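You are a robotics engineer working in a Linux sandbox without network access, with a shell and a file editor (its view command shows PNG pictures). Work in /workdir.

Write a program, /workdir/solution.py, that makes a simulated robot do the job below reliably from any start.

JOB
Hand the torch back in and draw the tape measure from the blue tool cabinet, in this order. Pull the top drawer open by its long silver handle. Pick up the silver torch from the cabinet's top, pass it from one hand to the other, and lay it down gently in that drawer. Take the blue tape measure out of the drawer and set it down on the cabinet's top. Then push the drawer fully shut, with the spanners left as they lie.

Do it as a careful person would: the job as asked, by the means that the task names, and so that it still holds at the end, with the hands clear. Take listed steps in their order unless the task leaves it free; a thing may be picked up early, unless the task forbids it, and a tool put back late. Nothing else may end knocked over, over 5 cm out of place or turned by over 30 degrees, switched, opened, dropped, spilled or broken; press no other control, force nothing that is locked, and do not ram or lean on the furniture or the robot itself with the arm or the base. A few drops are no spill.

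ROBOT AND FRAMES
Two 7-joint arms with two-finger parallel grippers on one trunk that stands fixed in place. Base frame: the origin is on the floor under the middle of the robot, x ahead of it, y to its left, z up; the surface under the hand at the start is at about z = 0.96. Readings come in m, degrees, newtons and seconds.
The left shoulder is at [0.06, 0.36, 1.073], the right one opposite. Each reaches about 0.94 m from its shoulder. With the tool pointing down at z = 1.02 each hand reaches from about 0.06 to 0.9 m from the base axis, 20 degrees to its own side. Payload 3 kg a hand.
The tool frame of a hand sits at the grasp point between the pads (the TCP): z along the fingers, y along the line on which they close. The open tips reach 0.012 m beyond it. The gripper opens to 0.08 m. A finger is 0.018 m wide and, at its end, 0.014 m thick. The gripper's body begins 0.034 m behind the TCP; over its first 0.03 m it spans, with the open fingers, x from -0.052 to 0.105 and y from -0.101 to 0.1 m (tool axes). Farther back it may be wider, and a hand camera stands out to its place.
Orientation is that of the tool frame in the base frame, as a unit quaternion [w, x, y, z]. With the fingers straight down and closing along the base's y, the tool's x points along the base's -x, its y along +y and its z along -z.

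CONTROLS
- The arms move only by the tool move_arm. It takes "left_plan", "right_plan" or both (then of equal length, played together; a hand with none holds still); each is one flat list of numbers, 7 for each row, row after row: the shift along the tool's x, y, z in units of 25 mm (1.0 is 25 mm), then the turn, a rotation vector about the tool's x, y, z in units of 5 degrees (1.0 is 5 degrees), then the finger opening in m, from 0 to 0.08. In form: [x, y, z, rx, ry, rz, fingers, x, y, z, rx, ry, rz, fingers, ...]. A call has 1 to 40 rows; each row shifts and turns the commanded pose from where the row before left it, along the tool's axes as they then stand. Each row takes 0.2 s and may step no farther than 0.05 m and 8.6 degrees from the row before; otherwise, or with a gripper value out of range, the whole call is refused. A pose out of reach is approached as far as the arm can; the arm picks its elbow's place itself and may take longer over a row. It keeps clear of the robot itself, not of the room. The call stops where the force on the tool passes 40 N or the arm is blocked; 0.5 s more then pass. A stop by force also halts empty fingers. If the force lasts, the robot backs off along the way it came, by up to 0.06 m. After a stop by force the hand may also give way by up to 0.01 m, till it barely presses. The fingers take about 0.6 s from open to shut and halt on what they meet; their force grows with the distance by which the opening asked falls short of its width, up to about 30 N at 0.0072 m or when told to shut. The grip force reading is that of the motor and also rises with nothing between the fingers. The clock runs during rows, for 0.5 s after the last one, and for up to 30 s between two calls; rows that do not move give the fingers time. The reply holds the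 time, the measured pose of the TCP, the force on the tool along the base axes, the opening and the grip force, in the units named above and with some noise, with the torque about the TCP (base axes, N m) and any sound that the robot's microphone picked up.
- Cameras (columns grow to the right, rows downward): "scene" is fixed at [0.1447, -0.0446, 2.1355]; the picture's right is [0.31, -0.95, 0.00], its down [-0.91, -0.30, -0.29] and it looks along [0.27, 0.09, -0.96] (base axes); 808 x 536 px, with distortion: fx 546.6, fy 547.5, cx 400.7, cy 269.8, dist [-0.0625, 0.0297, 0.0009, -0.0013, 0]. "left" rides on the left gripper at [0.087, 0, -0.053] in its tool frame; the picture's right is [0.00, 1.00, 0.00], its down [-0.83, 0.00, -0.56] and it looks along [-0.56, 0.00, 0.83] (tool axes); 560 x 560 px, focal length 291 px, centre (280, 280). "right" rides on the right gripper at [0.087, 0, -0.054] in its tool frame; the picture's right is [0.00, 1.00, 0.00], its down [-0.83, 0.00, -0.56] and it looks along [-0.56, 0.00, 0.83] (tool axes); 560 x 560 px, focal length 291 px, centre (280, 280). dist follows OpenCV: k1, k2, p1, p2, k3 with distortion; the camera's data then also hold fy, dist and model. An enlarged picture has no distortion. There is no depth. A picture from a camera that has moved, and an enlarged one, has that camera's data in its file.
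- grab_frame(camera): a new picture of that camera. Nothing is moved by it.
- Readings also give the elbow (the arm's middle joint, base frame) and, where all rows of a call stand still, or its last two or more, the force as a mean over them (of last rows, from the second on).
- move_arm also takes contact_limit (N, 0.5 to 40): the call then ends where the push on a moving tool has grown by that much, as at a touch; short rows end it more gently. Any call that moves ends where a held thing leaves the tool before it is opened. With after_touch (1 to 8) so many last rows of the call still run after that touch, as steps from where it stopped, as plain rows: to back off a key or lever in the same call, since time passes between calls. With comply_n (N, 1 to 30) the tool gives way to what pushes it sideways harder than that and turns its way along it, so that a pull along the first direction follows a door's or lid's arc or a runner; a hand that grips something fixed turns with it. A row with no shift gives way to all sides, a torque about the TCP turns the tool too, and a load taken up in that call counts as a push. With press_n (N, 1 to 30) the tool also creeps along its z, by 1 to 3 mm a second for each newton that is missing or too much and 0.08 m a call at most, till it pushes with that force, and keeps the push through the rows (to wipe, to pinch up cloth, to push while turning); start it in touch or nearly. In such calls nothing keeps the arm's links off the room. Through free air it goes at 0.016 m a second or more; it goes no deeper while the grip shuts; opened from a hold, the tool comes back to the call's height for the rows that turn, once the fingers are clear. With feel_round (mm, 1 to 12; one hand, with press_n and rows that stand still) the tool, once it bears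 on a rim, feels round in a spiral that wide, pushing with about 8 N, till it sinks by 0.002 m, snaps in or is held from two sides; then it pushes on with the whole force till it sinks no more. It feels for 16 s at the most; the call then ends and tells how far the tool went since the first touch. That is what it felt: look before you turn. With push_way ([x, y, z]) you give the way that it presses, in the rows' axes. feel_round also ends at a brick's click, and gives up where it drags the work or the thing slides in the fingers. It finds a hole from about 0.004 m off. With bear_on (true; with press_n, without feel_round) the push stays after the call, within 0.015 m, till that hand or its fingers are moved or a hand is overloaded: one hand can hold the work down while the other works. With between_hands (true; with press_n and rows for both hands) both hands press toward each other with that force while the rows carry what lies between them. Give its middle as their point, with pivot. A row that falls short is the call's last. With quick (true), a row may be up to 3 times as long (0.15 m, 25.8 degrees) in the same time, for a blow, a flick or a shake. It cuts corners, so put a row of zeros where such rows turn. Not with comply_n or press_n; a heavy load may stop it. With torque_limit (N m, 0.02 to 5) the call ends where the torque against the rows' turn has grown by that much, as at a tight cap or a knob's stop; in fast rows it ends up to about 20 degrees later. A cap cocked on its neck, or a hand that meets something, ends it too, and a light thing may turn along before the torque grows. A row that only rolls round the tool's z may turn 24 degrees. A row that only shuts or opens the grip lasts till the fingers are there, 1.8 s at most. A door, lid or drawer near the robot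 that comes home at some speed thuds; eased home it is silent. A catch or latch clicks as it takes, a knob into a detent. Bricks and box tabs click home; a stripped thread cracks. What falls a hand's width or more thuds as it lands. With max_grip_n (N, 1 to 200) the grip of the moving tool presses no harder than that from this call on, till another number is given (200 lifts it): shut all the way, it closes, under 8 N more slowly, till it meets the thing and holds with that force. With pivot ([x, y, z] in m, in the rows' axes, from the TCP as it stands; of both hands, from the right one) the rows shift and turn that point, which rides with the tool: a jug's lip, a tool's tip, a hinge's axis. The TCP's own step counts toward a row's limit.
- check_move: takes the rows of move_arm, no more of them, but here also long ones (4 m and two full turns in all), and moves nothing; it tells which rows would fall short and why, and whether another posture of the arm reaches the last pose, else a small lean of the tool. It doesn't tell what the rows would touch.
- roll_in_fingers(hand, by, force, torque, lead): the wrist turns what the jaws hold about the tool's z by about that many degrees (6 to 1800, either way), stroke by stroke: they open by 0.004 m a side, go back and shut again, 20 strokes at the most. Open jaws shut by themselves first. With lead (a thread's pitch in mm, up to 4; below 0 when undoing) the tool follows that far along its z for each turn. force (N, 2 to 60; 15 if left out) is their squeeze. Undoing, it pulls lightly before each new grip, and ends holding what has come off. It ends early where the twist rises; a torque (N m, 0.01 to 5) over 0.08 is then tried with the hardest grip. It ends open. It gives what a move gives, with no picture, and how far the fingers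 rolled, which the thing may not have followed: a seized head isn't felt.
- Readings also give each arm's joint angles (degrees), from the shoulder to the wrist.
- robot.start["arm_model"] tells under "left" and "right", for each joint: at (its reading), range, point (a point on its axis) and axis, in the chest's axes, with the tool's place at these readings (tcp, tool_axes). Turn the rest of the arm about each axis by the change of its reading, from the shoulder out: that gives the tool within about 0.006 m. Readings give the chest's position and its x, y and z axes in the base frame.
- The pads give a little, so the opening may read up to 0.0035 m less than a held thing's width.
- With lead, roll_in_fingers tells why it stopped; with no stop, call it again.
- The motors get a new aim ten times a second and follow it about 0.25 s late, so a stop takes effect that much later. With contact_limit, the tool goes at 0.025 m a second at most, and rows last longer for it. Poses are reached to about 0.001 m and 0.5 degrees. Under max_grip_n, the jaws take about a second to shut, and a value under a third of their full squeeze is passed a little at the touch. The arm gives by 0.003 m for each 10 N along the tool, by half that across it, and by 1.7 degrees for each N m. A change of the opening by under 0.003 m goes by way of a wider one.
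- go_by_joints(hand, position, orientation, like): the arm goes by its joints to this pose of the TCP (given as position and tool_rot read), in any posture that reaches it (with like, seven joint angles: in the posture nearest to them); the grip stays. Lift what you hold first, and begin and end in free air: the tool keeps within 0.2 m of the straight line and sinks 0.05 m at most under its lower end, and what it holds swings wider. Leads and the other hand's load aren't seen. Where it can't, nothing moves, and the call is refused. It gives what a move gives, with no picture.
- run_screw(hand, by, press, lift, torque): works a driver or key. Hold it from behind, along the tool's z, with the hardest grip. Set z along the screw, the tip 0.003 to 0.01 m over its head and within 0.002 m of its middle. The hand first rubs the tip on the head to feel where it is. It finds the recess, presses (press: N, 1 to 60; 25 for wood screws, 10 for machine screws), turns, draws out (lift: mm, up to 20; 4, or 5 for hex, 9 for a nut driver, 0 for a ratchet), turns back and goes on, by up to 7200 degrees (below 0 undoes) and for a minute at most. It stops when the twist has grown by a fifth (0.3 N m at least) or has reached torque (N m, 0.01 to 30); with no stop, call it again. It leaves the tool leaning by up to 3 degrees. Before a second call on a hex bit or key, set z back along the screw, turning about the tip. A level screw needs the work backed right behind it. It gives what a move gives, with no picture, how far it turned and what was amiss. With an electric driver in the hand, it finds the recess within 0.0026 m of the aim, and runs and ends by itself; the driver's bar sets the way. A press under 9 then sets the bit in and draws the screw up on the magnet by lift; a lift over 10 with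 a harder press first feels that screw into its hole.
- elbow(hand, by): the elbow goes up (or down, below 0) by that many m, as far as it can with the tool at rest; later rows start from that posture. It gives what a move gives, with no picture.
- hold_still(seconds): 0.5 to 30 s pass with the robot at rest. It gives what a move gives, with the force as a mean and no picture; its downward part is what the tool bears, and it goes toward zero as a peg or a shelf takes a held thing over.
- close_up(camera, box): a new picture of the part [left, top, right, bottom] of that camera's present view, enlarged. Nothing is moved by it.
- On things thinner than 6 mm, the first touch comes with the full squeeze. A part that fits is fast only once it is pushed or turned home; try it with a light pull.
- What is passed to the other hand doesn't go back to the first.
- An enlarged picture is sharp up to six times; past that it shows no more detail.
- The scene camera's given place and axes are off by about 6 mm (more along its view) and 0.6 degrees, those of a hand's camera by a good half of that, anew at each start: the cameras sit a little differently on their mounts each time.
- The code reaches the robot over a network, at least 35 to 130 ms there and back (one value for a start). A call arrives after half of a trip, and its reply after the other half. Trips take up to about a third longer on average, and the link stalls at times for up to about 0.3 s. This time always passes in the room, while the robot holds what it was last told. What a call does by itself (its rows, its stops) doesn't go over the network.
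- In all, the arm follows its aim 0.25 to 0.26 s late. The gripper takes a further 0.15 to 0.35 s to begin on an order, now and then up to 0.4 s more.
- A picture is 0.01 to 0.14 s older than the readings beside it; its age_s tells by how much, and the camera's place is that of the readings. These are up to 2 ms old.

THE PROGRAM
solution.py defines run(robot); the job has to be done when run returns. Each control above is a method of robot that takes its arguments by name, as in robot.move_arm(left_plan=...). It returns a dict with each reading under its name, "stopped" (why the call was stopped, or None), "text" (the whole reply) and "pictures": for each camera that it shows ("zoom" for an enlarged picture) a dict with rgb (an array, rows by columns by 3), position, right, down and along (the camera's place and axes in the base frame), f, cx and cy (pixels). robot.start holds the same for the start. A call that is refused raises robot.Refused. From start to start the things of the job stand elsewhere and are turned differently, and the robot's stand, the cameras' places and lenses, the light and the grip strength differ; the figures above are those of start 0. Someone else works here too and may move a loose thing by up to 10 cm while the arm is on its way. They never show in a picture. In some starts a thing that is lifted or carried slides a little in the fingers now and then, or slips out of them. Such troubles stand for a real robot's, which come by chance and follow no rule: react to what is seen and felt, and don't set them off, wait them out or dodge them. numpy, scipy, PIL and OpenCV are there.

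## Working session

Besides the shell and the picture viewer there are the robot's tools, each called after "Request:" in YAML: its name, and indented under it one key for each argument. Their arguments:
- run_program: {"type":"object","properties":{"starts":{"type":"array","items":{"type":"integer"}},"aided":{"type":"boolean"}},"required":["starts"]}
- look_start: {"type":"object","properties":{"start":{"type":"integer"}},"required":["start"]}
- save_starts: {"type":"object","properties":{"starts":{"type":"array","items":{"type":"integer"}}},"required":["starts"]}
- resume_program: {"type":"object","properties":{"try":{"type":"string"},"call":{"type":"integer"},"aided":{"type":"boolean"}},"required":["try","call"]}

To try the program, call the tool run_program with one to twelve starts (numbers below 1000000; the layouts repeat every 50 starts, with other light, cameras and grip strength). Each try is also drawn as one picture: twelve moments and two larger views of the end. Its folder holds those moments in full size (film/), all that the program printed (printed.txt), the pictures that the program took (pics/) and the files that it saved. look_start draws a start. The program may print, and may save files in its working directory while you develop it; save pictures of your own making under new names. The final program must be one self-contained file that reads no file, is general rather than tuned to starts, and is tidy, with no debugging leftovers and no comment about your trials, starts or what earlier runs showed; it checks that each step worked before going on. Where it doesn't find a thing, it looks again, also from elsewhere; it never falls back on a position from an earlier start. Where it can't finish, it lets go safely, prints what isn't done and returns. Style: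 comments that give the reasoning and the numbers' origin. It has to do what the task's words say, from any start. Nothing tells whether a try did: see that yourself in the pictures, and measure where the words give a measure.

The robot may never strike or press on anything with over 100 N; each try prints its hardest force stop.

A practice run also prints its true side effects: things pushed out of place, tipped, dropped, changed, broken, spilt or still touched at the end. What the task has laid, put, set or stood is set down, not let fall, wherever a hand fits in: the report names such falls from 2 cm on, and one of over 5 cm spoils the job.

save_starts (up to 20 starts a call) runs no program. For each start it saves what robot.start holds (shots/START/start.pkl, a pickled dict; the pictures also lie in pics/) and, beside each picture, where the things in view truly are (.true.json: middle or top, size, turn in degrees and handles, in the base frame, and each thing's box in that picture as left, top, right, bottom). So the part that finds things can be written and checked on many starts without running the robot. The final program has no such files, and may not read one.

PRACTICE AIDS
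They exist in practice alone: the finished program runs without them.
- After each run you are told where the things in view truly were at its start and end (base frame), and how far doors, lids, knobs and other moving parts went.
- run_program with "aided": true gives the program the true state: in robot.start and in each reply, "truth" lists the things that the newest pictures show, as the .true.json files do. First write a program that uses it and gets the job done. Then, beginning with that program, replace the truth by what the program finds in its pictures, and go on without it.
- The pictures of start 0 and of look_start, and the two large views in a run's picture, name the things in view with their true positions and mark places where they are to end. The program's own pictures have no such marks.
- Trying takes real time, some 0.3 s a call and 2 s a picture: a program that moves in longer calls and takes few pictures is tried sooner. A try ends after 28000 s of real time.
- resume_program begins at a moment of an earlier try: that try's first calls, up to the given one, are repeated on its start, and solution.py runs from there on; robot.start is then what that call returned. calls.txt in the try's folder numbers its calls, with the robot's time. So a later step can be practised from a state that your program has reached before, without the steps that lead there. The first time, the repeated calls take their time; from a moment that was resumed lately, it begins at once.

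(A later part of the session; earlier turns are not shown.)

```bash
cd /workdir && cat dev/src/p3_model.py
```

```text
# ---------------------------------------------------------------- the model of hands and room

# A stance is a hand's pose as six numbers: u, v, z, the lean of the fingers from straight
# down (a level rotation vector) and the yaw.  Paths are straight lines in these numbers,
# so that a yaw of over half a turn can be taken the way round that the wrist allows.
DOWN = turn(y=180)
INWARD, UP = np.eye(6)[[0, 2]]
WIDE = 0.08
CAMERA_AT = np.array([0.087, 0, -0.053])
CAMERA_AXES = np.array([[0, 1, 0], [-0.828, 0, -0.561], [-0.561, 0, 0.828]]).T
# The arms are mirror images of each other.
MIRROR = {"left": 1, "right": -1}


def pose_of(stance):
    u, v, z, lean_u, lean_v, yaw = np.moveaxis(np.asarray(stance, float), -1, 0)
    return shift(u, v, z) @ turn(lean_u, lean_v) @ turn(z=yaw) @ DOWN


def stance_of(pose, near_yaw=0.0):
    fingers = pose[..., :3, 2]
    lean = unit(np.cross([0, 0, -1], fingers)) * np.degrees(np.arccos(np.clip(-fingers[..., 2:], -1, 1)))
    yaw = heading((turn(-lean[..., 0], -lean[..., 1]) @ pose @ DOWN)[..., :3, 0])
    return np.concatenate([pose[..., :3, 3], lean[..., :2], (near_yaw + wrapped(yaw - near_yaw))[..., None]], -1)


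def dense(path, step, twist):
    """The path with stances put in, so that no two are more than step and twist apart."""
    stances = [np.asarray(path[0], float)]
    for a, b in zip(path, path[1:]):
        change = np.asarray(b) - a
        turned = np.linalg.norm(change[3:5]) + abs(change[5])
        parts = int(np.ceil(max(np.linalg.norm(change[:3]) / step, turned / twist, 1e-3)))
        stances += [a + change * k / parts for k in range(1, parts + 1)]
    return np.array(stances)


def hand_balls(hand, opening):
    """Balls (x, y, z, radius) that fill the gripper and the last link, in the tool's frame."""
    finger = [(x, y, 0.008, 0.004) for x in (-0.005, 0.005) for y in (0.004, 0.010)]
    finger += [(x, 0.0075, z, 0.0075) for x in (-0.002, 0.002) for z in (0.003, -0.005)]
    finger += [(0, 0.011, -0.015, 0.011), (0, 0.014, -0.027, 0.012)]
    balls = [(x, side * (opening / 2 + y), z, r) for x, y, z, r in finger for side in (-1, 1)]
    balls += [(x, y, -0.046, 0.012) for x in (-0.008, 0.008) for y in np.linspace(-0.09, 0.09, 11)]
    balls += [(0, y, z, 0.022) for y in np.linspace(-0.081, 0.081, 7) for z in (-0.066, -0.088)]
    # The box on one side of the body, and the camera with its stalk on the other.
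    balls += [(-0.039, y, z, 0.014) for y in (-0.006, 0.006) for z in (-0.054, -0.073)]
    balls += [(0.093, 0, -0.067, 0.021)] + [(x, 0, -0.108 + 0.436 * x, 0.007) for x in np.arange(0.025, 0.08, 0.009)]
    # The flange, the last link, and the knob on its side.
    balls += [(0, 0, -0.095, 0.033)] + [(0, 0, z, 0.047) for z in np.arange(-0.135, -0.26, -0.03)]
    balls += [(-r, MIRROR[hand] * r, -0.131, 0.025) for r in (0.028, 0.046)]
    return np.array(balls)


# An upright prism in its own frame, with the corners of its outline rounded by radius.
Prism = namedtuple("Prism", "pose half radius", defaults=[0.0])


def block(u, v, z):
    low, high = np.array([u, v, z]).T
    return Prism(shift(*(low + high) / 2), (high - low) / 2)


def post(radius, low, high):
    return Prism(shift(z=(low + high) / 2), np.array([radius, radius, (high - low) / 2]), radius)


def moved(pose, prisms):
    return [prism._replace(pose=pose @ prism.pose) for prism in prisms]


def gap_to(prism, centres, radii):
    """The least distance of each set of balls from the prism; below 0 where they overlap."""
    pose = prism.pose.astype(np.float32)
    x, y, z = np.abs(pose[:3, :3].T @ (centres.reshape(-1, 3) - pose[:3, 3]).T)
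    half_x, half_y, half_z = map(float, prism.half)
    x, y, z = x - (half_x - prism.radius), y - (half_y - prism.radius), z - half_z

    def corner(a, b):
        return np.sqrt(np.maximum(a, 0) ** 2 + np.maximum(b, 0) ** 2) + np.minimum(np.maximum(a, b), 0)

    return (corner(corner(x, y) - prism.radius, z).reshape(centres.shape[:-1]) - radii).min(-1)


SOLIDS = {
    "torch": moved(turn(y=90), [post(0.015, -0.0835, 0.03), post(0.022, 0.03, 0.0835)]),
    "tape": [Prism(turn(x=90), TAPE_HALF[[0, 2, 1]], 0.012)],
    "spanner": [Prism(np.eye(4), SPANNER_HALF, 0.012)],
    # Its body, its handle and lever, and its spout.
    "oil can": [post(0.04, 0, 0.115), block((-0.068, 0), (-0.012, 0.012), (0, 0.14)),
                block((-0.005, 0.125), (-0.012, 0.012), (0.12, 0.19))],
    # Wide enough for the handle on any side.
    "jug": [post(0.09, 0, 0.148)],
    # Fingers, body, camera and wrist, in the tool's frame.
    "hand": [block((-0.012, 0.012), (-0.066, 0.066), (-0.034, 0.012)), block((-0.025, 0.025), (-0.103, 0.103), (-0.11, -0.034)),
             block((-0.053, 0.114), (-0.021, 0.021), (-0.11, -0.04)), post(0.075, -0.27, -0.11)],
}
CARRIED_BALLS = {
    "torch": np.array([(s, 0, 0, np.interp(s, TORCH_STATIONS, TORCH_RADII)) for s in np.linspace(-0.073, 0.07, 12)]),
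    "tape": np.array([(x, y, z, 0.012) for x in (-0.024, 0, 0.024) for y in (-0.006, 0.006) for z in (-0.0215, 0, 0.0215)]),
}

# A thing in a hand: its name, its pose in the tool's frame and the width it is held by.
Load = namedtuple("Load", "name grip width")


class World:
    """Where everything is, and how near a hand at some stance comes to it."""

    def __init__(self, shoulders):
        self.shoulders = shoulders
        self.opening = 0.0
        self.things = {}        # name -> pose, of those that lie somewhere
        self.spanners = []

    def with_hand(self, pose, load):
        """A copy in which a hand at this pose and its load are among the things."""
        world = copy.copy(self)
        world.things = {**self.things, "hand": pose, **({load.name: pose @ load.grip} if load else {})}
        return world

    def slide_drawer(self, opening):
        step = shift(self.opening - opening)
        self.opening = opening
        self.spanners = [step @ pose for pose in self.spanners]
        self.things = {name: step @ pose if pose[2, 3] < RAIL_Z else pose for name, pose in self.things.items()}

    def drawer_area(self, margin):
        return (DRAWER_FRONT - self.opening + margin, DRAWER_BACK - self.opening - margin,
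                margin - DRAWER_HALF, DRAWER_HALF - margin)

    def screens(self):
        """What hides things in the drawer: the top, and the front panel with the handle."""
        return [(-0.003, DEPTH, RAIL_Z), (-0.003, DEPTH, RIM_Z),
                (HANDLE_U - self.opening, DRAWER_FRONT + 0.003 - self.opening, PANEL_Z)]

    def solids(self):
        """All prisms; the first is the cabinet's top and the second the drawer's floor."""
        width, inside, panel = (-HALF_WIDTH, HALF_WIDTH), (-DRAWER_HALF, DRAWER_HALF), DRAWER_HALF + 0.012
        rim = (MAT_Z - 0.01, RIM_Z)
        solids = [block((0, DEPTH), width, (RAIL_Z, MAT_Z)),
                  block((-self.opening, DRAWER_BACK - self.opening), inside, (0.835, FLOOR_Z)),
                  block((HANDLE_U, DEPTH), width, (0, 0.835)),
                  block((0, RIM_WIDTH), width, rim), block((DEPTH - RIM_WIDTH, DEPTH), width, rim)]
        drawer = [block((0, DRAWER_FRONT), (-panel, panel), (0.835, PANEL_Z)),
                  block((HANDLE_U, 0), (-HANDLE_HALF, HANDLE_HALF), (PANEL_Z - HANDLE_THICK, PANEL_Z)),
                  block((DRAWER_BACK, DRAWER_BACK + 0.02), inside, (0.835, WALL_Z))]
        for side in (-1, 1):
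            solids += [block((0, DEPTH), sorted((side * (HALF_WIDTH - RIM_WIDTH), side * HALF_WIDTH)), (0, RIM_Z))]
            drawer += [block((0, DRAWER_BACK), sorted((side * DRAWER_HALF, side * panel)), (0.835, WALL_Z))]
        solids += moved(shift(-self.opening), drawer)
        for name, pose in [*self.things.items(), *(("spanner", pose) for pose in self.spanners)]:
            solids += moved(pose, SOLIDS[name])
        return solids

    def wrist(self, hand, poses):
        """The wrist's centre, its direction from the tool's axis, and the elbow.

        The elbow is kept above the line from the shoulder to the wrist.  The lengths are
        those between the points of the robot's arm_model.
        """
        shoulder, axis = self.shoulders[hand], poses[..., :3, 2]
        centre = hub = poses[..., :3, 3] - 0.207 * axis
        for _ in range(3):
            span = np.linalg.norm(centre - shoulder, axis=-1, keepdims=True)
            line = (centre - shoulder) / span
            along = np.clip((span ** 2 + 0.327 ** 2 - 0.393 ** 2) / (2 * span), -0.327, 0.327)
            elbow = shoulder + along * line + np.sqrt(0.327 ** 2 - along ** 2) * unit([0, 0, 1] - line[..., 2:] * line)
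            back = unit(elbow - centre)
            offset = unit(back - (back * axis).sum(-1, keepdims=True) * axis)
            centre = hub + 0.088 * offset
        return centre, offset, elbow

    def roll(self, hand, poses):
        """The last joint's angle from the middle of its range, which ends at 164 each way."""
        offset = self.wrist(hand, poses)[1]
        angle = np.degrees(np.arctan2((offset * poses[..., :3, 1]).sum(-1), (offset * poses[..., :3, 0]).sum(-1)))
        return wrapped(angle + 45 * MIRROR[hand])

    def strain(self, hand, poses):
        """A cost that grows from 0 to 1 and over as the arm nears the ends of its reach."""
        span = np.linalg.norm(self.wrist(hand, poses)[0] - self.shoulders[hand], axis=-1)
        return (np.maximum(0, (span - 0.66) / 0.05) ** 4 + np.maximum(0, (0.3 - span) / 0.08) ** 2
                + np.maximum(0, (np.abs(self.roll(hand, poses)) - 125) / 35) ** 2)

    def arm_balls(self, hand, poses, opening):
        """Centres and radii of balls for the hand, the wrist and the end of the forearm."""
        balls = hand_balls(hand, opening)
        centre, offset, elbow = self.wrist(hand, poses)
        back = unit(elbow - centre)
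        # The forearm joins the wrist from one side.
        side = -MIRROR[hand] * np.cross(poses[..., :3, 2], offset)
        links = [centre - 0.044 * offset, centre, centre + 0.075 * side, centre + 0.07 * side + 0.08 * back,
                 centre + 0.03 * side + 0.18 * back]
        return (np.concatenate([placed(poses, balls[:, :3]), np.stack(links, -2)], -2),
                np.r_[balls[:, 3], [0.06] * len(links)])

    def ball_gaps(self, centres, radii):
        """The gap to each solid, as the last axis.  Solids far from all the balls count as 0.05 away."""
        centres, radii = centres.astype(np.float32), radii.astype(np.float32)
        flat = centres.reshape(-1, len(radii), 3)
        low, high = (flat.min(0) - radii[:, None]).min(0), (flat.max(0) + radii[:, None]).max(0)
        solids = self.solids()
        gaps = np.full(centres.shape[:-2] + (len(solids),), 0.05)
        for i, prism in enumerate(solids):
            extent = np.abs(prism.pose[:3, :3]) @ prism.half + 0.05
            if np.all(prism.pose[:3, 3] + extent > low) and np.all(prism.pose[:3, 3] - extent < high):
                gaps[..., i] = gap_to(prism, centres, radii)
        return gaps

    def load_gaps(self, name, poses):
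        balls = CARRIED_BALLS[name]
        return self.ball_gaps(placed(poses, balls[:, :3]), balls[:, 3])

    def gaps(self, hand, poses, opening, load=None):
        """The arm's gap to each solid, and after these the load's."""
        gaps = self.ball_gaps(*self.arm_balls(hand, poses, opening))
        return np.concatenate([gaps, self.load_gaps(load.name, poses @ load.grip)], -1) if load else gaps


# The cameras place things to about 2 mm, and the arm gets to within 1 mm.
LEAST_GAP = 0.003


def crowding(gaps, margin=0.015):
    """A cost for being nearer than margin to solids; steep under LEAST_GAP."""
    return (np.maximum(0, 1 - gaps / margin) ** 2 + 3 * np.maximum(0, 1 - gaps / (LEAST_GAP + 0.001))).sum(-1)


class Passage:
    """Judges paths of one hand, with its fingers this far apart and this load, from a stance on."""

    def __init__(self, world, hand, stance, opening, load):
        self.world, self.hand, self.outfit = world, hand, (opening, load)
        self.outset = world.gaps(hand, pose_of(stance), opening, load)
        # What is touched at the outset, as the ground under a load, only must not be come nearer to.
        self.leeway = np.maximum(0, LEAST_GAP + 0.001 - self.outset)

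    def gaps(self, poses):
        return self.world.gaps(self.hand, poses, *self.outfit) + self.leeway

    def least_gap(self, path, step):
        return self.gaps(pose_of(dense(path, step, 450 * step))).min()

    def cost(self, paths, margin):
        """For a stack of paths: their crowding, the arm's strain and their length."""
        steps = np.diff(paths, axis=1)
        poses = pose_of(paths[:, :-1, None] + np.linspace(0.125, 1, 8)[:, None] * steps[:, :, None])
        trouble = crowding(self.gaps(poses), margin) + self.world.strain(self.hand, poses)
        return (trouble.max((1, 2)) + trouble.mean((1, 2)) + 1.5 * np.linalg.norm(steps[..., :3], axis=-1).sum(1)
                + np.linalg.norm(steps[..., 3:], axis=-1).sum(1) / 100)


def way_out(world, hand, stance, opening, load=None):
    """A path from a stance among things up to free air, or None."""
    passage = Passage(world, hand, stance, opening, load)
    # High enough for a torch that has sagged by 25 degrees in the fingers to clear the rim.
    top = max(stance[2] + 0.07, RIM_Z + 0.09)

    def paths(rows):
        first = stance + rows[:, :6]
        second = first + rows[:, 6:]
        return np.stack([0 * first + stance, first, second, second + np.maximum(0, top - second[:, 2:3]) * UP], 1)

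    def cost(rows):
        return passage.cost(paths(rows), 0.015)

    # Straight up, back along the fingers, and level towards the robot as from under the top.
    back = -pose_of(stance)[:3, 2]
    guesses = np.array([[*first, 0, 0, 0, *second, 0, 0, 0] for first, second in (
        ((0, 0, 0.02), (0, 0, 0.03)), (0.03 * back, 0.04 * back), ((-0.05, 0, 0.002), (-0.09, 0, 0.02)))])
    guesses = guesses[np.argsort(cost(guesses))]
    if passage.least_gap(paths(guesses)[0], 0.006) >= np.clip(passage.outset.min() - 0.0005, LEAST_GAP, 0.01):
        return paths(guesses)[0]
    for guess in guesses:
        row, _ = search(cost, guess, [0.015, 0.015, 0.008, 4, 4, 5, 0.025, 0.025, 0.015, 5, 5, 8], rounds=14, count=64)
        if passage.least_gap(paths(row[None])[0], 0.006) >= LEAST_GAP:
            return paths(row[None])[0]
    return None


def free_routes(world, hand, start, goal, opening, load=None):
    """Clear paths through free air, the plainest and lowest first: what is carried low can't fall far."""
    passage = Passage(world, hand, start, opening, load)
    at_ends = passage.gaps(pose_of([start, goal])).min() - 0.001
    if at_ends < LEAST_GAP - 0.001:
        return

    def overhead(end, rise, corner):
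        """Up, over and down; over means straight, or round either corner of the rectangle between the two."""
        level = 0 if rise is None else min(1.33, max(start[2], end[2]) + rise)
        a, b = (stance + max(0, level - stance[2]) * UP for stance in (start, end))
        return np.array([start, a, a + (b - a) * [*corner, 0.5, 0.5, 0.5, 0.5], b, end])

    def winding(end):
        roll = world.roll(hand, pose_of(dense([start, end], 0.05, 10)))
        # A jump in the roll means that the last joint would have to pass its stop.
        return np.abs(np.diff(roll)).max() > 90, abs(end[5] - start[5])

    def bent(end, rows):
        return overhead(end, 0.05, (0.5, 0.5)) + np.pad(rows.reshape(-1, 3, 6), ((0, 0), (1, 1), (0, 0)))

    turned = wrapped(goal[5] - start[5])
    ends = [np.r_[goal[:5], start[5] + angle] for angle in (turned, turned - np.copysign(360, turned)) if abs(angle) < 340]
    for end in sorted(ends, key=winding):
        paths = (overhead(end, rise, corner) for rise in (None, 0, 0.04, 0.1, 0.17, 0.25)
                 for corner in ((0.5, 0.5), (0, 1), (1, 0)))
        yield from islice((path for path in paths if passage.least_gap(path, 0.018) >= min(0.025, at_ends)), 1)
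        # Between tall things, or with the arm stretched or folded, the corners have to be searched for.
        for _ in range(2):
            row, _ = search(lambda rows: passage.cost(bent(end, rows), 0.035), np.zeros(18),
                            [0.05, 0.05, 0.04, 5, 5, 12] * 3, count=64)
            if passage.least_gap(bent(end, row)[0], 0.01) >= min(0.012, at_ends):
                yield bent(end, row)[0]


def looking(eye, target, down):
    """The stance that puts the hand's camera at eye, with target just above the fingers in its picture."""
    sight = unit(np.subtract(target, eye))
    right = unit(np.cross(down, sight))
    camera = np.eye(4)
    camera[:3, :3], camera[:3, 3] = np.column_stack([right, np.cross(sight, right), sight]), eye
    in_tool = shift(*CAMERA_AT)
    in_tool[:3, :3] = CAMERA_AXES
    # The fingers begin 14 degrees under the picture's middle.
    return stance_of(camera @ turn(x=-12) @ np.linalg.inv(in_tool))


# ---------------------------------------------------------------- grasps and places

# The middle of the pads lies this far beyond the TCP.
PAD = shift(z=0.0035)
# Where the torch is held: by the head, or by the barrel well clear of its switch.  They are
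# far enough apart for two hands.  Station, width, and the turn that puts the camera outward.
HEAD, BARREL = (0.058, 0.044, 180), (-0.025, 0.030, 0)

# A way to take a thing.  At frame's origin the pads close along its y, from above if nothing
# is changed.  face: how far along x and z they may be shifted before they are off the thing.
# slack: the shift along x and z, the pitch, roll and skew that each cost 1.
Pinch = namedtuple("Pinch", "frame width face slack")
Grasp = namedtuple("Grasp", "cost hand stance opening load firm")


def pinches(name, pose):
    if name == "torch":
        return [Pinch(pose @ shift(station) @ turn(z=camera), width, (0.015, 0.01), (0.005, 0.004, 30, 30, 3))
                for station, width, camera in (HEAD, BARREL)]
    # The tape measure can be taken across either of its level axes, best by its two broad faces.
    return [Pinch(flat_pose([*pose[:2, 3], heading(pose[:3, axis]) + flip], pose[2, 3]), 2 * TAPE_HALF[axis],
                  (0.036, 0.031) if axis == 1 else (0.019, 0.017), (0.02, 0.02, 70, 10, 20))
            for axis in range(3) if abs(pose[2, axis]) < 0.5 for flip in (-90, 90)]


def pinching(pinch, rows):
    along, up, pitch, roll, skew = np.moveaxis(rows, -1, 0)
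    return (pinch.frame @ shift(along, 0, up) @ turn(z=skew) @ turn(x=roll) @ turn(y=pitch)
            @ DOWN @ np.linalg.inv(PAD))


def off_middle(pinch, rows):
    """How far the pads are along and up the face, as shares of it.  A skew takes one of them further."""
    along = np.abs(rows[..., 0]) + pinch.width / 2 * np.abs(np.sin(np.radians(rows[..., 4])))
    return along / pinch.face[0], rows[..., 1] / pinch.face[1]


def grasps(world, hand, name):
    """The best grasps of each kind that leave the hand clear of everything."""
    pose, found = world.things[name], []
    for pinch in pinches(name, pose):
        # From above; and near or under the cabinet's top also from the front, with the camera uppermost.
        seeds = [(0, 0, 0, 0, 0)]
        if pose[2, 3] < RAIL_Z and pose[0, 3] > -0.06 and pinch.frame[0, 0] < -0.2:
            seeds += [(0.5 * pinch.face[0], 0.003, 50, 0, 0), (0.8 * pinch.face[0], 0.003, 72, 0, 0)]
        # Wide jaws forgive more, narrow ones fit in more places.
        for opening, handicap in {min(WIDE, pinch.width + 0.016): 0.3, min(WIDE, pinch.width + 0.036): 0}.items():
            def cost(rows):
                poses = pinching(pinch, rows)
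                return (crowding(world.gaps(hand, poses, opening)) + world.strain(hand, poses)
                        + ((rows / pinch.slack) ** 2).sum(1) + 25 * np.maximum(0, np.hypot(*off_middle(pinch, rows)) - 0.9))

            for seed in seeds:
                row, value = search(cost, seed, np.minimum(pinch.slack, (0.012, 0.008, 15, 10, 12)) * 0.7, rounds=18, count=56)
                tool = pinching(pinch, row)
                # The hand comes in under a force limit, so where there is no other way it may all but graze things.
                if world.gaps(hand, tool, opening).min() >= 0.001 and np.hypot(*off_middle(pinch, row)) < 1:
                    # As the jaws shut they turn the thing square to the pads.
                    load = Load(name, np.linalg.inv(pinching(pinch, row * [1, 1, 1, 0, 0])) @ pose, pinch.width)
                    firm = off_middle(pinch, row)[0] < 0.65 and abs(row[4]) < 20
                    found.append(Grasp(value + handicap + (0 if firm else 2) + (pinch.width > 0.06), hand,
                                       stance_of(tool), opening, load, firm))
    return found


def shunt(world, hand, stance, load):
    """A path that draws the load over the drawer's floor towards the open, or None if it can't gain 0.015."""
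    passage = Passage(world, hand, stance, load.width, load)
    middle = (pose_of(stance) @ load.grip)[:3, 3]

    def paths(rows):
        step = shift(middle[0] + rows[:, 0], middle[1] + rows[:, 1]) @ turn(z=rows[:, 2]) @ shift(*-middle[:2])
        end = stance_of(step @ pose_of(stance), stance[5])
        return np.stack([0 * end + stance, 0 * end + stance + 0.002 * UP, end + 0.002 * UP, end], 1)

    def cost(rows):
        # From above it can be taken once it is 0.08 clear of the top and of the drawer's sides.
        u, v = (middle[:2] + rows[:, :2]).T
        return passage.cost(paths(rows), 0.008) + (np.abs(u + 0.08) + np.maximum(0, np.abs(v) - DRAWER_HALF + 0.08)) / 0.04

    row, _ = search(cost, [-0.03, 0, 0], [0.025, 0.02, 8], count=48)
    path = paths(row[None])[0]
    return path if np.hypot(*row[:2]) > 0.015 and passage.least_gap(path, 0.006) >= 0.002 else None


def release_opening(load):
    return min(WIDE, load.width + 0.02)


def places(world, hand, load, resting, seeds, spread, wish):
    """(stance, pose of the thing) for setting the load down, the best first.

    resting turns rows of parameters into poses of the thing; wish is a cost for those poses.
    """
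    def gaps(things):
        own = world.load_gaps(load.name, things)
        own[..., 0 if things[0, 2, 3] > RAIL_Z else 1] = 0.05      # what it is to rest on
        return np.minimum(own, world.gaps(hand, things @ np.linalg.inv(load.grip), release_opening(load)))

    def cost(rows):
        things = resting(rows)
        return crowding(gaps(things), 0.025) + world.strain(hand, things @ np.linalg.inv(load.grip)) + wish(things)

    seeds = np.array(seeds, float)
    fits = sorted((search(cost, seed, spread, count=48) for seed in seeds[np.argsort(cost(seeds))[:8]]),
                  key=lambda fit: fit[1])
    things = resting(np.array([row for row, _ in fits]))
    return [(stance_of(thing @ np.linalg.inv(load.grip)), thing)
            for thing, gap in zip(things, gaps(things).min(1)) if gap >= LEAST_GAP]


def torch_places(world, hand, load):
    """In the open part of the drawer, out of the way to the tape measure, and lengthwise so that it won't roll."""
    tape = world.things.get("tape")

    def wish(things):
        under_top = things[:, 0, 3] + 0.0835 * np.abs(things[:, 0, 0]) + 0.03
        cost = 2 * things[:, 1, 0] ** 2 + np.maximum(0, under_top) / 0.03
        if tape is not None:
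            apart = things[:, :2, 3] - tape[:2, 3]
            cost += 2 * np.exp(-(apart[:, 1] / 0.12) ** 2) + 2 * np.exp(-(apart ** 2).sum(1) / 0.15 ** 2)
        return cost

    seeds = lattice(np.linspace(0.09 - world.opening, 0, 4), np.arange(-0.24, 0.25, 0.04), [0, 180], [0])
    return places(world, hand, load, lambda rows: lying_torch(rows[:, :3], FLOOR_Z) @ turn(x=rows[:, 3]),
                  seeds, [0.015, 0.015, 5, 6], wish)


def top_places(world, hand, load, now):
    """Near the middle of the top, and the same way up as it is now."""
    def resting(rows):
        if load.name == "torch":
            return lying_torch(rows[:, :3], MAT_Z) @ turn(x=rows[:, 3])
        return resting_tape(rows[:, :3], MAT_Z, 90 * round(now[2, 1]))

    def wish(things):
        turned = wrapped(heading(things[:, :3, 0]) - heading(now[:3, 0])) / 180
        return (((things[:, :2, 3] - (0.4 * DEPTH, 0)) / (0.1, 0.15)) ** 2).sum(1) + turned ** 2

    seeds = lattice(np.linspace(0.07, DEPTH - 0.07, 4), np.linspace(-0.22, 0.22, 12),
                    heading(now[:3, 0]) + np.arange(0, 360, 45), [0])
    return places(world, hand, load, resting, seeds, [0.015, 0.015, 12, 15], wish)


def free_part(load):
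    """The part of a held torch that the other hand can take."""
    held_at = np.linalg.inv(load.grip)[0, 3]
    apart = HEAD[0] - BARREL[0]
    if held_at > 0.02:
        return (min(BARREL[0], held_at - apart), *BARREL[1:])
    return (np.clip(held_at + apart, HEAD[0], 0.072), *HEAD[1:])


def taking_over(torch, part, roll, pitch):
    """The pose of a hand that takes this part of a torch, rolled round it from its upper side."""
    station, _, camera = part
    return torch @ shift(station) @ turn(x=roll) @ turn(z=camera) @ turn(y=pitch) @ DOWN @ np.linalg.inv(PAD)


def meetings(world, giver, load, part):
    """(giver's stance, taker's roll, taker's pitch) for passing the torch, the best first.

    Each hand leans in from its own side, about a quarter turn from the other.  They meet
    low over the mat, where a torch that slips has not far to fall.
    """
    taker = OTHER[giver]
    balls = hand_balls(giver, WIDE), hand_balls(taker, WIDE)

    def poses(rows):
        torch = shift(*rows[:, :3].T) @ turn(z=rows[:, 3]) @ turn(y=rows[:, 4]) @ turn(x=rows[:, 5])
        return torch @ np.linalg.inv(load.grip), taking_over(torch, part, rows[:, 6], rows[:, 7])

    def cost(rows):
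        giving, taking = poses(rows)
        a, b = (placed(pose, each[:, :3]).astype(np.float32) for pose, each in zip((giving, taking), balls))
        apart = np.linalg.norm(a[:, :, None] - b[:, None], axis=-1) - balls[0][:, 3:] - balls[1][:, 3]
        total = crowding(apart.min((1, 2))[:, None], 0.02) + crowding(world.gaps(giver, giving, WIDE, load), 0.03)
        for hand, pose in ((giver, giving), (taker, taking)):
            away = pose @ shift(z=-0.09)
            total += world.strain(hand, pose) + world.strain(hand, away) + crowding(world.gaps(hand, away, WIDE), 0.03)
        total += crowding(world.gaps(taker, taking, WIDE), 0.03)
        past_middle = np.maximum(0, np.abs(rows[:, :2] - (DEPTH / 2, 0)) - (0.08, 0.15)) / 0.06
        return (total + (past_middle ** 2).sum(1) + (rows[:, 2] - MAT_Z) / 0.05 + (rows[:, 4] / 20) ** 2
                + ((np.abs(rows[:, 6]) - 85) / 15) ** 2 + (rows[:, 7] / 15) ** 2)

    towards = heading(np.array([DEPTH / 2, 0, 0]) - (world.shoulders["left"] + world.shoulders["right"]) / 2)
    fits = []
    for ahead in (1, -1):
        for swing in (-25, 0, 25):
            lean = 45 * MIRROR[giver] * ahead
            seed = [0.17, 0.08, MAT_Z + 0.1, towards + swing + 90 * (1 - ahead), 0, -lean, 2 * lean, 0]
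            fits.append(search(cost, seed, [0.04, 0.05, 0.01, 8, 4, 6, 4, 4], rounds=10, count=40))
    return [(stance_of(poses(row[None])[0][0]), row[6], row[7]) for row, _ in sorted(fits, key=lambda fit: fit[1])]
```

```bash
cd /workdir && cat dev/src/p4_arms.py dev/src/p1_geometry.py dev/hooks.py dev/tail.py dev/build.sh dev/sm dev/lg dev/ed.py dev/off.py
```

```text
# ---------------------------------------------------------------- the robot

class Stuck(Exception):
    """A step could not be done; the text says why."""


class OutOfReach(Stuck):
    """No hand can get at the thing."""


class Dropped(Stuck):
    """The thing has left the fingers."""


class Arms:
    """The robot's controls in terms of stances in the working frame."""

    def __init__(self, robot):
        self.robot, self.reply = robot, robot.start
        self.from_base = np.eye(4)
        self.opening = dict.fromkeys(HANDS, WIDE)      # as last asked for
        self.load = dict.fromkeys(HANDS)
        # Rows start from the commanded pose, which no reading gives, so it is kept here.
        self.at = {hand: stance_of(self.pose(hand)) for hand in HANDS}
        self.mount = {hand: camera_mount(robot.start["pictures"][hand], self.pose(hand), self.width(hand))
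                      for hand in HANDS}

    def reframe(self, spot):
        """Work from now on in the frame that lies at this spot of the present one."""
        step = np.linalg.inv(flat_pose(spot, 0))
        self.from_base = step @ self.from_base
        self.at = {hand: stance_of(step @ pose_of(at), at[5]) for hand, at in self.at.items()}

    def shoulders(self):
        start = self.robot.start
        chest = shift(*start["chest position"])
        return {hand: placed(self.from_base @ chest, start["arm_model"][hand]["point"])[0] for hand in HANDS}

    def pose(self, hand):
        w, x, y, z = self.reply[hand + "_tool_rot"]
        pose = shift(*self.reply[hand + "_position"])
        pose[:3, :3] = Rotation.from_quat([x, y, z, w]).as_matrix()
        return self.from_base @ pose

    def width(self, hand):
        return self.reply[hand + "_gripper_width"]

    def outfit(self, hand):
        """How far apart the fingers are, and what they hold."""
        load = self.load[hand]
        return load.width if load else self.opening[hand], load

    def plan(self, hand, stances):
        poses = pose_of(stances)
        steps = np.linalg.inv(poses[:-1]) @ poses[1:]
        rows = np.column_stack([steps[:, :3, 3] / 0.025, turn_of(steps) / 5, np.full(len(steps), self.opening[hand])])
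        return {hand + "_plan": rows.ravel().tolist()}

    def can_follow(self, hand, path):
        for size in (1, 1.5, 2.5, 4):
            stances = dense([self.at[hand], *path], 0.06 * size, 15 * size)
            if len(stances) <= 41:
                break
        try:
            return "every row is in reach" in self.robot.check_move(**self.plan(hand, stances))["text"]
        except self.robot.Refused:
            return False

    def move(self, hand, path, step=0.035, touch=None):
        """Follow the path, step metres in each row of 0.2 s.  False if the hand didn't get to its end.

        With touch (N) the hand creeps, and stops where it meets that force.
        """
        stances = dense([self.at[hand], *path], step, min(8, 400 * step))
        limit = {"contact_limit": touch} if touch else {}
        for first in range(0, len(stances) - 1, 40):
            part = stances[first:first + 41]
            self.reply = self.robot.move_arm(**self.plan(hand, part), **limit)
            arrived = not self.reply["stopped"] and "out of reach" not in self.reply["text"]
            self.at[hand] = part[-1] if arrived else self.stance_near(hand, part)
            self.check_loads()
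            if not arrived:
                return False
        return True

    def move_folded(self, hand, goal, step):
        """A tightly folded arm may be taken for blocked; it then goes on under a force limit."""
        return self.move(hand, [goal], step) or self.move(hand, [goal], 0.004, touch=20)

    def swing(self, hand, stance, posture):
        """Go by the joints to this stance, in the posture nearest to the given one."""
        pose = np.linalg.inv(self.from_base) @ pose_of(stance)
        x, y, z, w = Rotation.from_matrix(pose[:3, :3]).as_quat().tolist()
        try:
            self.reply = self.robot.go_by_joints(hand=hand, position=pose[:3, 3].tolist(),
                                                 orientation=[w, x, y, z], like=posture)
        except self.robot.Refused:
            return False
        self.at[hand] = self.stance_near(hand, stance[None]) if self.reply["stopped"] else stance
        return not self.reply["stopped"]

    def raise_elbow(self, hand, height):
        """Left to itself the elbow drifts down and out, towards the walls and the joints' stops."""
        lack = height - self.reply[hand + "_elbow"][2]
        if lack > 0.04:
            self.reply = self.robot.elbow(hand=hand, by=float(lack))
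            self.check_loads()

    def stance_near(self, hand, stances):
        """The measured stance, with its yaw counted like that of the nearest of these."""
        pose = self.pose(hand)
        errors = np.linalg.inv(pose) @ pose_of(stances)
        distance = np.linalg.norm(errors[:, :3, 3], axis=1) + 0.002 * np.linalg.norm(turn_of(errors), axis=1)
        return stance_of(pose, stances[np.argmin(distance), 5])

    def check_loads(self):
        for hand, load in self.load.items():
            # Both things are at least 0.028 thick, so jaws this near shut hold neither.
            if load and self.width(hand) < 0.015:
                self.load[hand] = None
                raise Dropped(f"the {load.name} slipped out of the {hand} hand")

    def set_fingers(self, hand, opening):
        """Open or shut the fingers and return the width that they come to."""
        self.opening[hand] = float(opening)
        self.reply = self.robot.move_arm(**self.plan(hand, [self.at[hand]] * 4))
        if self.reply["stopped"]:
            self.at[hand] = self.stance_near(hand, self.at[hand][None])
        return self.width(hand)

    def view(self, hand, near=None, size=0.12):
        """A picture from the hand; with near, an enlarged one of what lies within size of that point."""
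        if near is None:
            picture = self.robot.grab_frame(camera=hand)["pictures"][hand]
        else:
            x, y, depth = (placed(np.linalg.inv(self.pose(hand)), [near])[0] - CAMERA_AT) @ CAMERA_AXES
            lens = self.robot.start["pictures"][hand]
            side, depth = len(lens["rgb"]), max(depth, 0.03)
            half = min(lens["f"] * size / depth, side / 2)
            middle = np.clip(side / 2 + lens["f"] * np.array([x, y]) / depth, half, side - half)
            box = [int(edge) for edge in (*middle - half, *middle + half)]
            picture = self.robot.close_up(camera=hand, box=box)["pictures"]["zoom"]
        view = View(picture, self.from_base, self.mount[hand])
        for each in HANDS:
            balls = hand_balls(each, self.width(each))
            if each == hand:
                # Of its own hand a camera sees the fingers and the front of the body.
                balls = balls[(balls[:, 0] < 0.02) & (balls[:, 2] > -0.05)]
            view.blank(np.column_stack([placed(self.pose(each), balls[:, :3]), balls[:, 3]]))
        return view


"""Put the torch into the tool cabinet's top drawer and take the tape measure out.

The cabinet and the things on and in it are found by fitting their known shapes to
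the pictures.  Grasps and paths are then searched against a model of the hands and
of all that was found, checked for reach, and carried out with the last stretch
under a force limit.

All places are in the cabinet's frame: the origin lies on the floor under the middle
of its front face, u runs into it, v to the left and z up.  Lengths are in metres and
angles in degrees.  A pose is a 4 x 4 matrix; most functions also take a stack of them.
"""
import copy
from collections import namedtuple
from itertools import islice

import cv2
import numpy as np
from scipy.spatial.transform import Rotation

HANDS = ("left", "right")
OTHER = {"left": "right", "right": "left"}
RANDOM = np.random.default_rng(0)

# The cabinet's make, as measured on it by triangulation and touch.
DEPTH, HALF_WIDTH = 0.46, 0.34      # the top, over its rim
MAT_Z, RIM_Z, RIM_WIDTH = 0.96, 0.968, 0.01
RAIL_Z = 0.93                       # underside of the rail above the top drawer
FLOOR_Z, WALL_Z, PANEL_Z = 0.852, 0.912, 0.928      # drawer: floor, walls, front panel
DRAWER_FRONT, DRAWER_BACK, DRAWER_HALF = 0.02, 0.422, 0.30      # its inside when shut
HANDLE_U, HANDLE_Z, HANDLE_HALF, HANDLE_THICK = -0.032, 0.916, 0.288, 0.024
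TRAVEL = 0.375                      # of the drawer's runners

# The torch: x runs along it from its middle to its head.  Radii at these stations.
TORCH_STATIONS = (-0.0835, 0.023, 0.042, 0.0835)
TORCH_RADII = (0.015, 0.015, 0.022, 0.022)
# The tape measure: x points to its hook, y along the reel's axis and z up when it stands
# on its foot.  Half of its length, thickness and height, and its outline in x and z.
TAPE_HALF = np.array([0.036, 0.018, 0.033])
TAPE_OUTLINE = [(-0.032, -0.033), (0.032, -0.033), (0.035, -0.03), (0.035, -0.005), (0.029, 0.016), (0.022, 0.026),
                (0.012, 0.031), (0.002, 0.032), (-0.01, 0.03), (-0.022, 0.023), (-0.031, 0.011), (-0.035, -0.005),
                (-0.035, -0.03)]
SPANNER_HALF = np.array([0.087, 0.015, 0.0045])


# ---------------------------------------------------------------- geometry

def unit(v):
    return v / (np.linalg.norm(v, axis=-1, keepdims=True) + 1e-12)


def triples(x, y, z):
    return np.stack(np.broadcast_arrays(x, y, z), -1).astype(float)


def shift(x=0.0, y=0.0, z=0.0):
    step = triples(x, y, z)
    pose = np.tile(np.eye(4), step.shape[:-1] + (1, 1))
    pose[..., :3, 3] = step
    return pose


def turn(x=0.0, y=0.0, z=0.0):
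    """The turn by the rotation vector (x, y, z)."""
    vector = triples(x, y, z)
    pose = np.tile(np.eye(4), vector.shape[:-1] + (1, 1))
    matrix = Rotation.from_rotvec(vector.reshape(-1, 3), degrees=True).as_matrix()
    pose[..., :3, :3] = matrix.reshape(vector.shape[:-1] + (3, 3))
    return pose


def turn_of(pose):
    return Rotation.from_matrix(pose[..., :3, :3]).as_rotvec(degrees=True)


def placed(pose, points):
    """Points given in a frame of this pose, in the frame round it."""
    return np.asarray(points) @ np.swapaxes(pose[..., :3, :3], -1, -2) + pose[..., None, :3, 3]


def flat_pose(spot, z):
    """The pose at height z for spot = (u, v, heading)."""
    spot = np.asarray(spot, float)
    return shift(spot[..., 0], spot[..., 1], z) @ turn(z=spot[..., 2])


def heading(vector):
    return np.degrees(np.arctan2(vector[..., 1], vector[..., 0]))


def wrapped(angle):
    return (angle + 180) % 360 - 180


def lattice(*axes):
    return np.stack(np.meshgrid(*axes, indexing="ij"), -1).reshape(-1, len(axes))


def search(cost, centre, spread, rounds=12, count=80):
    """Minimise cost (rows of parameters -> numbers) by the cross-entropy method.

    It needs no gradients, and neither picture scores nor clearances have useful ones.
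    """
    best = centre = np.array(centre, float)
    spread = np.array(spread, float)
    for _ in range(rounds):
        rows = centre + spread * RANDOM.standard_normal((count, len(centre)))
        rows[0], rows[1] = best, centre
        costs = cost(rows)
        elite = rows[np.argsort(costs)[:count // 8]]
        best, centre = elite[0], elite.mean(0)
        spread = 0.3 * spread + 0.7 * elite.std(0)
    return best, costs.min()


def best_fits(score, grid, spread, tries=6):
    """(parameters, score) of the best places of a grid, each polished; the best first.

    spread is about the grid's step.  Neighbours of a place already taken are passed
    over, so that the tries go to different peaks.
    """
    scores = np.concatenate([score(grid[i:i + 4000]) for i in range(0, len(grid), 4000)])
    fits = []
    for _ in range(tries):
        seed = grid[np.argmax(scores)]
        scores[np.all(np.abs(grid - seed) <= 2.5 * np.array(spread), axis=1)] = -np.inf
        row, cost = search(lambda rows: -score(rows), seed, spread)
        fits.append((row, -cost))
    return sorted(fits, key=lambda fit: -fit[1])



# ======== DEV HOOKS ========
import pickle, time, traceback, copy
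np.set_printoptions(precision=3, suppress=True, linewidth=200)
DEV = {'n': 0, 'truth': {}, 't0': time.time(), 'job': None}
def log(*a):
    with open('log.txt', 'a') as f: print(*a, file=f)
def res(*a):
    log('RES', *a)
    with open('res.txt', 'a') as f: print(*a, file=f)
def true_spot(name):
    t = DEV['truth'].get(name)
    if t is None: return None
    F = DEV['job'].arms.from_base
    return np.r_[placed(F, [t['centre']])[0], wrapped(t.get('yaw', 0) + heading(F[:3, 0])), t.get('tilt', 0)]
class Spy:
    def __init__(s, r):
        s.r, s.start, s.Refused = r, r.start, r.Refused; s.calls = 0; s.note(r.start)
    def note(s, rep):
        DEV['last'] = rep.get('truth')
        for t in rep.get('truth') or []: DEV['truth'][t['name']] = t
    def __getattr__(s, k):
        def call(**kw):
            try: rep = getattr(s.r, k)(**kw)
            except s.Refused as e: log('  REFUSED', k, str(e)[:150]); raise
            s.calls += 1; s.note(rep)
            if k == 'check_move':
                if 'every row' not in rep['text']: log('  #%d check' % s.calls, list(kw)[0][:1], rep['text'].split('(', 1)[-1][:150])
            elif k in ('move_arm', 'elbow', 'go_by_joints'):
                h = kw.get('hand') or ('left' if 'left_plan' in kw else 'right'); j = DEV['job']; kw.setdefault(h + '_plan', [])
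                if j and j.world:
                    e = placed(j.arms.from_base, [rep['left_elbow']])[0]; DEV['wall'] = min(DEV.get('wall', 9), (1.16 + .72 * e[0] - e[1]) / 1.232)
                w, x, y, z = rep[h + '_tool_rot']; P = shift(*rep[h + '_position']); P[:3, :3] = Rotation.from_quat([x, y, z, w]).as_matrix()
                st = stance_of(j.arms.from_base @ P) if j else 0
                log('#%d t%.0f %s %s' % (s.calls, rep['time_s'], h[0].upper(), 'n%d' % (len(kw[h + '_plan']) // 7) if k == 'move_arm' else k[:5]), st[:3], st[3:].round(), 'w%.4f' % rep[h + '_gripper_width'], 'F', rep[h + '_ft_force'],
                    'q', np.round(rep[h + '_joint angles']).astype(int), 'T%s' % kw['contact_limit'] if 'contact_limit' in kw else '', (rep['stopped'] or '')[:130], 'SHORT' if 'out of reach' in rep['text'] else '',
                    [l for l in rep['text'].split('\n') if 'sound' in l or 'heard' in l][:1] or '')
                if j and j.arms.load[h] and rep.get('truth'):
                    ld = j.arms.load[h]; t = [t for t in rep['truth'] if t['name'].startswith(ld.name)]
                    if t:
                        e = (placed(np.linalg.inv(P), [t[0]['centre']])[0] - ld.grip[:3, 3]) * 1000
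                        log('     inhand', e.round(1), 'yaw', round(wrapped(t[0].get('yaw', 0) - heading((P @ ld.grip)[:3, 0])), 1), 'tilt', t[0].get('tilt'), 'M', rep[h + '_moment'], 'pics', list(rep.get('pictures') or []))
            return rep
        return call
_view = Job.view
def _spy_view(self, hand, **kw):
    v = _view(self, hand, **kw); DEV['n'] += 1
    d = dict(picture={k: x for k, x in v.lens.items()}, frame=self.arms.from_base, mount=self.arms.mount[hand], screens=v.screens, hand=hand, opening=self.world.opening,
             blank=np.packbits(np.isnan(v.layers['light'])), truth=DEV.get('last'), pose={h: self.arms.pose(h) for h in HANDS}, load={h: tuple(l) if l else None for h, l in self.arms.load.items()},
             where=[f.name for f in traceback.extract_stack()[-8:-1]])
    pickle.dump(d, open('v%02d.pkl' % DEV['n'], 'wb')); log('  view v%02d' % DEV['n'], hand, 'zoom' if kw else '', d['where'][-3:])
    return v
Job.view = _spy_view
def _wrap_find(name):
    f = globals()[name]
    def g(*a, **k):
        t = time.time(); out = f(*a, **k)
        if name == 'find_spanners': log('  ', name, [np.r_[p[:2, 3], heading(p[:3, 0])] for p in out], '%.1fs' % (time.time() - t))
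        else:
            tn = {'find_torch': 'torch', 'find_tape': 'tape measure', 'find_oil_can': 'oil can', 'find_jug': 'measuring jug'}[name]
            log('  ', name, np.r_[out[0][:3, 3], heading(out[0][:3, 0])], 'q%.2f' % out[1], 'true', true_spot(tn), '%.1fs' % (time.time() - t))
        return out
    globals()[name] = g
for _n in ('find_torch', 'find_tape', 'find_oil_can', 'find_jug', 'find_spanners'): _wrap_find(_n)
FIND.update(torch=find_torch, tape=find_tape)
_init = Job.__init__
def _spy_init(self, robot):
    _init(self, Spy(robot)); DEV['job'] = self
Job.__init__ = _spy_init
def cab_error(job):
    t = DEV['truth'].get('tool cabinet top')
    if t:
        D = job.arms.from_base @ flat_pose([*t['top'][:2], t['yaw'] + 90], 0) @ shift(-0.23)
        return np.r_[D[:2, 3] * 1000, heading(D[:3, 0])].round(2)
def _trace(cls, name):
    f = getattr(cls, name)
    def g(self, *a, **k):
        log('>>', name, [x for x in a if isinstance(x, (str, tuple)) and len(str(x)) < 30], 'wall %.0f' % (time.time() - DEV['t0']))
        out = f(self, *a, **k)
        if name == 'reach_for': log('<< grasp', out[0].hand, 'cost %.2f' % out[0].cost, out[0].stance, 'open %.3f' % out[0].opening, 'w', out[0].load.width, 'firm', out[0].firm)
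        if name == 'look_again':
            p = self.world.things.get(a[1]); log('<< now', None if p is None else np.r_[p[:3, 3], heading(p[:3, 0])], 'true', true_spot({'tape': 'tape measure'}.get(a[1], a[1])))
        if name == 'measure_torch':
            p = self.arms.pose(a[0]) @ self.arms.load[a[0]].grip; log('<< slid', out, np.r_[p[:3, 3], heading(p[:3, 0]), np.degrees(np.arcsin(p[2, 0]))], 'true', true_spot('torch'))
        return out
    setattr(cls, name, g)
for _n in ('open_drawer', 'look_in_drawer', 'hand_in_torch', 'draw_tape', 'shut_drawer', 'look_for', 'reach_for', 'look_again', 'measure_torch', 'set_down', 'pass_torch', 'after_drop', 'leave'): _trace(Job, _n)
_note = Job.note
def _spy_note(self, name, pose, q):
    log('   note', name, 'q%.2f' % q); return _note(self, name, pose, q)
Job.note = _spy_note
def save_state(job, name):
    a = job.arms; st = a.robot.start
    d = dict(arms={k: (x if k != 'load' else {h: tuple(l) if l else None for h, l in x.items()}) for k, x in a.__dict__.items() if k not in ('robot', 'reply')},
             world=job.world.__dict__, job={k: x for k, x in job.__dict__.items() if k not in ('arms', 'world')}, call=a.robot.calls,
             start={k: (x if k != 'pictures' else {c: {kk: (vv if kk != 'rgb' else np.zeros((len(vv), 1))) for kk, vv in p.items()} for c, p in x.items()}) for k, x in st.items()})
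    pickle.dump(d, open('state_%s.pkl' % name, 'wb')); log('  state', name, 'call', a.robot.calls)
def resumed(robot, path):
    d = pickle.load(open(path, 'rb')); job = Job.__new__(Job); a = job.arms = Arms.__new__(Arms); a.__dict__.update(d['arms'])
    a.load = {h: Load(*l) if l else None for h, l in a.load.items()}
    a.robot = Spy(robot); a.reply = robot.hold_still(seconds=0.5); a.robot.start = d['start']
    job.world = World.__new__(World); job.world.__dict__.update(d['world']); job.__dict__.update(d['job']); DEV['job'] = job
    return job
def _saving(name):
    f = getattr(Job, name)
    def g(self, *a, **k):
        save_state(self, name); return f(self, *a, **k)
    setattr(Job, name, g)
for _n in ('look_in_drawer', 'hand_in_torch', 'draw_tape', 'shut_drawer'): _saving(_n)

_lid = Job.look_in_drawer
def _spy_lid(self, hand):
    _lid(self, hand); t = true_spot('tape measure'); o = self.world.opening; p = self.world.things.get('tape')
    res('open %.3f' % o, 'tape true', None if t is None else 'depth %.3f lat %.3f yaw %.0f' % (t[0], t[1], t[3]), 'err', None if p is None or t is None else ((p[:2, 3] - t[:2]) * 1000).round(), 'spanners', len(self.world.spanners))
Job.look_in_drawer = _spy_lid
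_print = print
def print(*a, **k):
    if k: _print(*a, **k)
    else: res('PRINT', *a)
_run = run
def run(robot):
    try: _run(robot); res('END')
    except Exception: res(traceback.format_exc()[-900:])
    try: res('cab', cab_error(DEV['job']), 'elbow-wall %.2f' % DEV.get('wall', 9), 'wall %.0f' % (time.time() - DEV['t0']))
    except Exception: pass
#!/bin/bash
# build.sh [tail.py ...]: solution.py from the parts, with dev hooks if a tail is named
cd /workdir; cat dev/src/p*.py > solution.py
if [ -n "$1" ]; then cat dev/hooks.py "$@" >> solution.py; fi
python3 -m py_compile solution.py && python3 -m pyflakes solution.py 2>/dev/null | head
#!/usr/bin/env python3
# sm RUN: notable lines of each try of that run
import sys,glob,re
import numpy as np
for d in sorted(glob.glob('/workdir/runs/%03d_*'%int(sys.argv[1])),key=lambda d:int(d.split('start')[1])):
    print('==',d.split('/')[-1]); last=np.zeros(3); prev=''; slipped=after=0; tb=[]; call=''
    for l in open(d+'/log.txt'):
        l=re.sub(' +',' ',l.strip()).replace('[ ','[').replace(' ]',']')
        if l.startswith('#') and 'check' not in l: call=l.split()[0]; slipped='left the tool' in l
        if l.startswith('inhand'):
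            e=np.array(re.findall(r'[-\d.]+',l.split(']')[0]),float)
            if np.linalg.norm(e-last)>9 and not slipped: print('  ',call,l[:48])
            last=e
        elif l.startswith('>> reach_for'): last=np.zeros(3)
        elif 'left the tool' in l and l.startswith('#'): print('  ',call,'SLIP',l.split()[2],l[l.index('['):l.index(']')+1])
        elif 'slipped out' in l or l.startswith('<< slid False') or l=='RES END': pass
        elif 'stopped' in l and not ('T3' in l and 'as much as was asked' in l) or 'SHORT' in l and 'elbow' not in l or 'thud' in l:
            print('  ',re.sub(r' q \[.*?\]','',re.sub(r'stopped in row (\d+) \(\w+ hand\)',r'STOP\1',l).replace('the force on the tool changed by as much as was asked','touch').split('; the comm')[0])[:150])
        elif l.startswith('>> look_for') and not slipped and not after or l.startswith('<< slid') or l.startswith('REFUSED'): print('  ',call,l[:130])
        elif l.startswith('RES cab'):
            w=float(l.split('wall')[1].split()[0]); e=np.array(re.findall(r'[-\d.]+',l.split(']')[0]),float)
            if w<.15 or abs(e[:2]).max()>3: print('  ',l[4:])
        elif l.startswith('RES') and not l.startswith('RES Trace'): print('  ',l[4:170].replace('tape true ','').replace(' spanners 3',''))
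        elif re.match(r'\S*(Error|Stuck|Dropped|Refused)\b',l): print('  !!',prev[:80],l[:150])
        if l.startswith('>> after_drop'): after=1
        if l.startswith('>> reach_for'): after=0
        if l.startswith('File'): prev=l.split(',',1)[1]
#!/bin/bash
# lg START [from-pattern]: compact log of the last run of that start
d=$(ls -d /workdir/runs/*_start$1 | tail -1); sed -n "/${2:-.}/,\$p" $d/log.txt | grep -v '^  view' | sed -E 's/ +/ /g; s/\[ /[/g; s/ \]/]/g; s/stopped in row ([0-9]+) \((left|right) hand\)/STOP\1/; s/; the commanded.*//; s/the force on the tool changed by as much as was asked/touch/' | cut -c1-${3:-200}
def sub(f,*pairs):
    import glob; f=glob.glob('/workdir/dev/src/p%s*'%f)[0] if isinstance(f,int) else f
    s=open(f).read()
    for a,b in pairs:
        assert s.count(a)==1,(f,a,s.count(a))
        s=s.replace(a,b)
    open(f,'w').write(s)
def cut(f,a,b,new):
    import glob; f=glob.glob('/workdir/dev/src/p%s*'%f)[0] if isinstance(f,int) else f
    s=open(f).read(); i=s.index(a); j=s.index(b,i) if b else len(s); open(f,'w').write(s[:i]+new+s[j:])
import sys,time,pickle,glob,os; sys.path.insert(0,'/workdir/dev')
exec(''.join(open(f).read() for f in sorted(glob.glob('/workdir/dev/src/p*.py'))))
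np.set_printoptions(precision=3,suppress=True,linewidth=200)
def loadv(f,frame=None):
    d=pickle.load(open(f,'rb')); v=View(d['picture'],d['frame'] if frame is None else frame,d['mount']); v.screens=d['screens']
    m=np.unpackbits(d['blank'])[:v.layers['light'].size].reshape(v.layers['light'].shape)>0
    for l in v.layers.values(): l[m]=np.nan
    v.d=d; return v
def tr(v,name):
    return [t for t in (v.d['truth'] or []) if t['name']==name]
def true_frame(v):
    t=tr(v,'tool cabinet top')[0]; return np.linalg.inv(flat_pose([*t['top'][:2],t['yaw']+90],0)@shift(-0.23))
def draw(v,P,col=(255,0,0),im=None,k=1,r=1):
    if im is None:
        im=v.lens['rgb'].copy(); im[np.isnan(v.layers['light'])]//=2
        if k!=1: im=cv2.resize(im,None,fx=k,fy=k,interpolation=cv2.INTER_CUBIC)
    c,rw,_=v.project(np.asarray(P).reshape(-1,3))
    for a,b in zip(c,rw): cv2.circle(im,(int(a*k),int(b*k)),r,col,-1)
    return im
def show(ims,cols,g=0.8,size=None):
    if size: ims=[cv2.resize(i,(size,size),interpolation=cv2.INTER_AREA) for i in ims]
    ims=list(ims)
    while len(ims)%cols: ims.append(ims[0]*0)
    im=np.vstack([np.hstack(ims[k:k+cols]) for k in range(0,len(ims),cols)]); cv2.imwrite('/workdir/dev/sheet.png',(255*(im[...,::-1]/255)**g).astype('uint8'))
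def load_state(path):
    d=pickle.load(open(path,'rb')); w=World.__new__(World); w.__dict__.update(d['world']); return w,d
```

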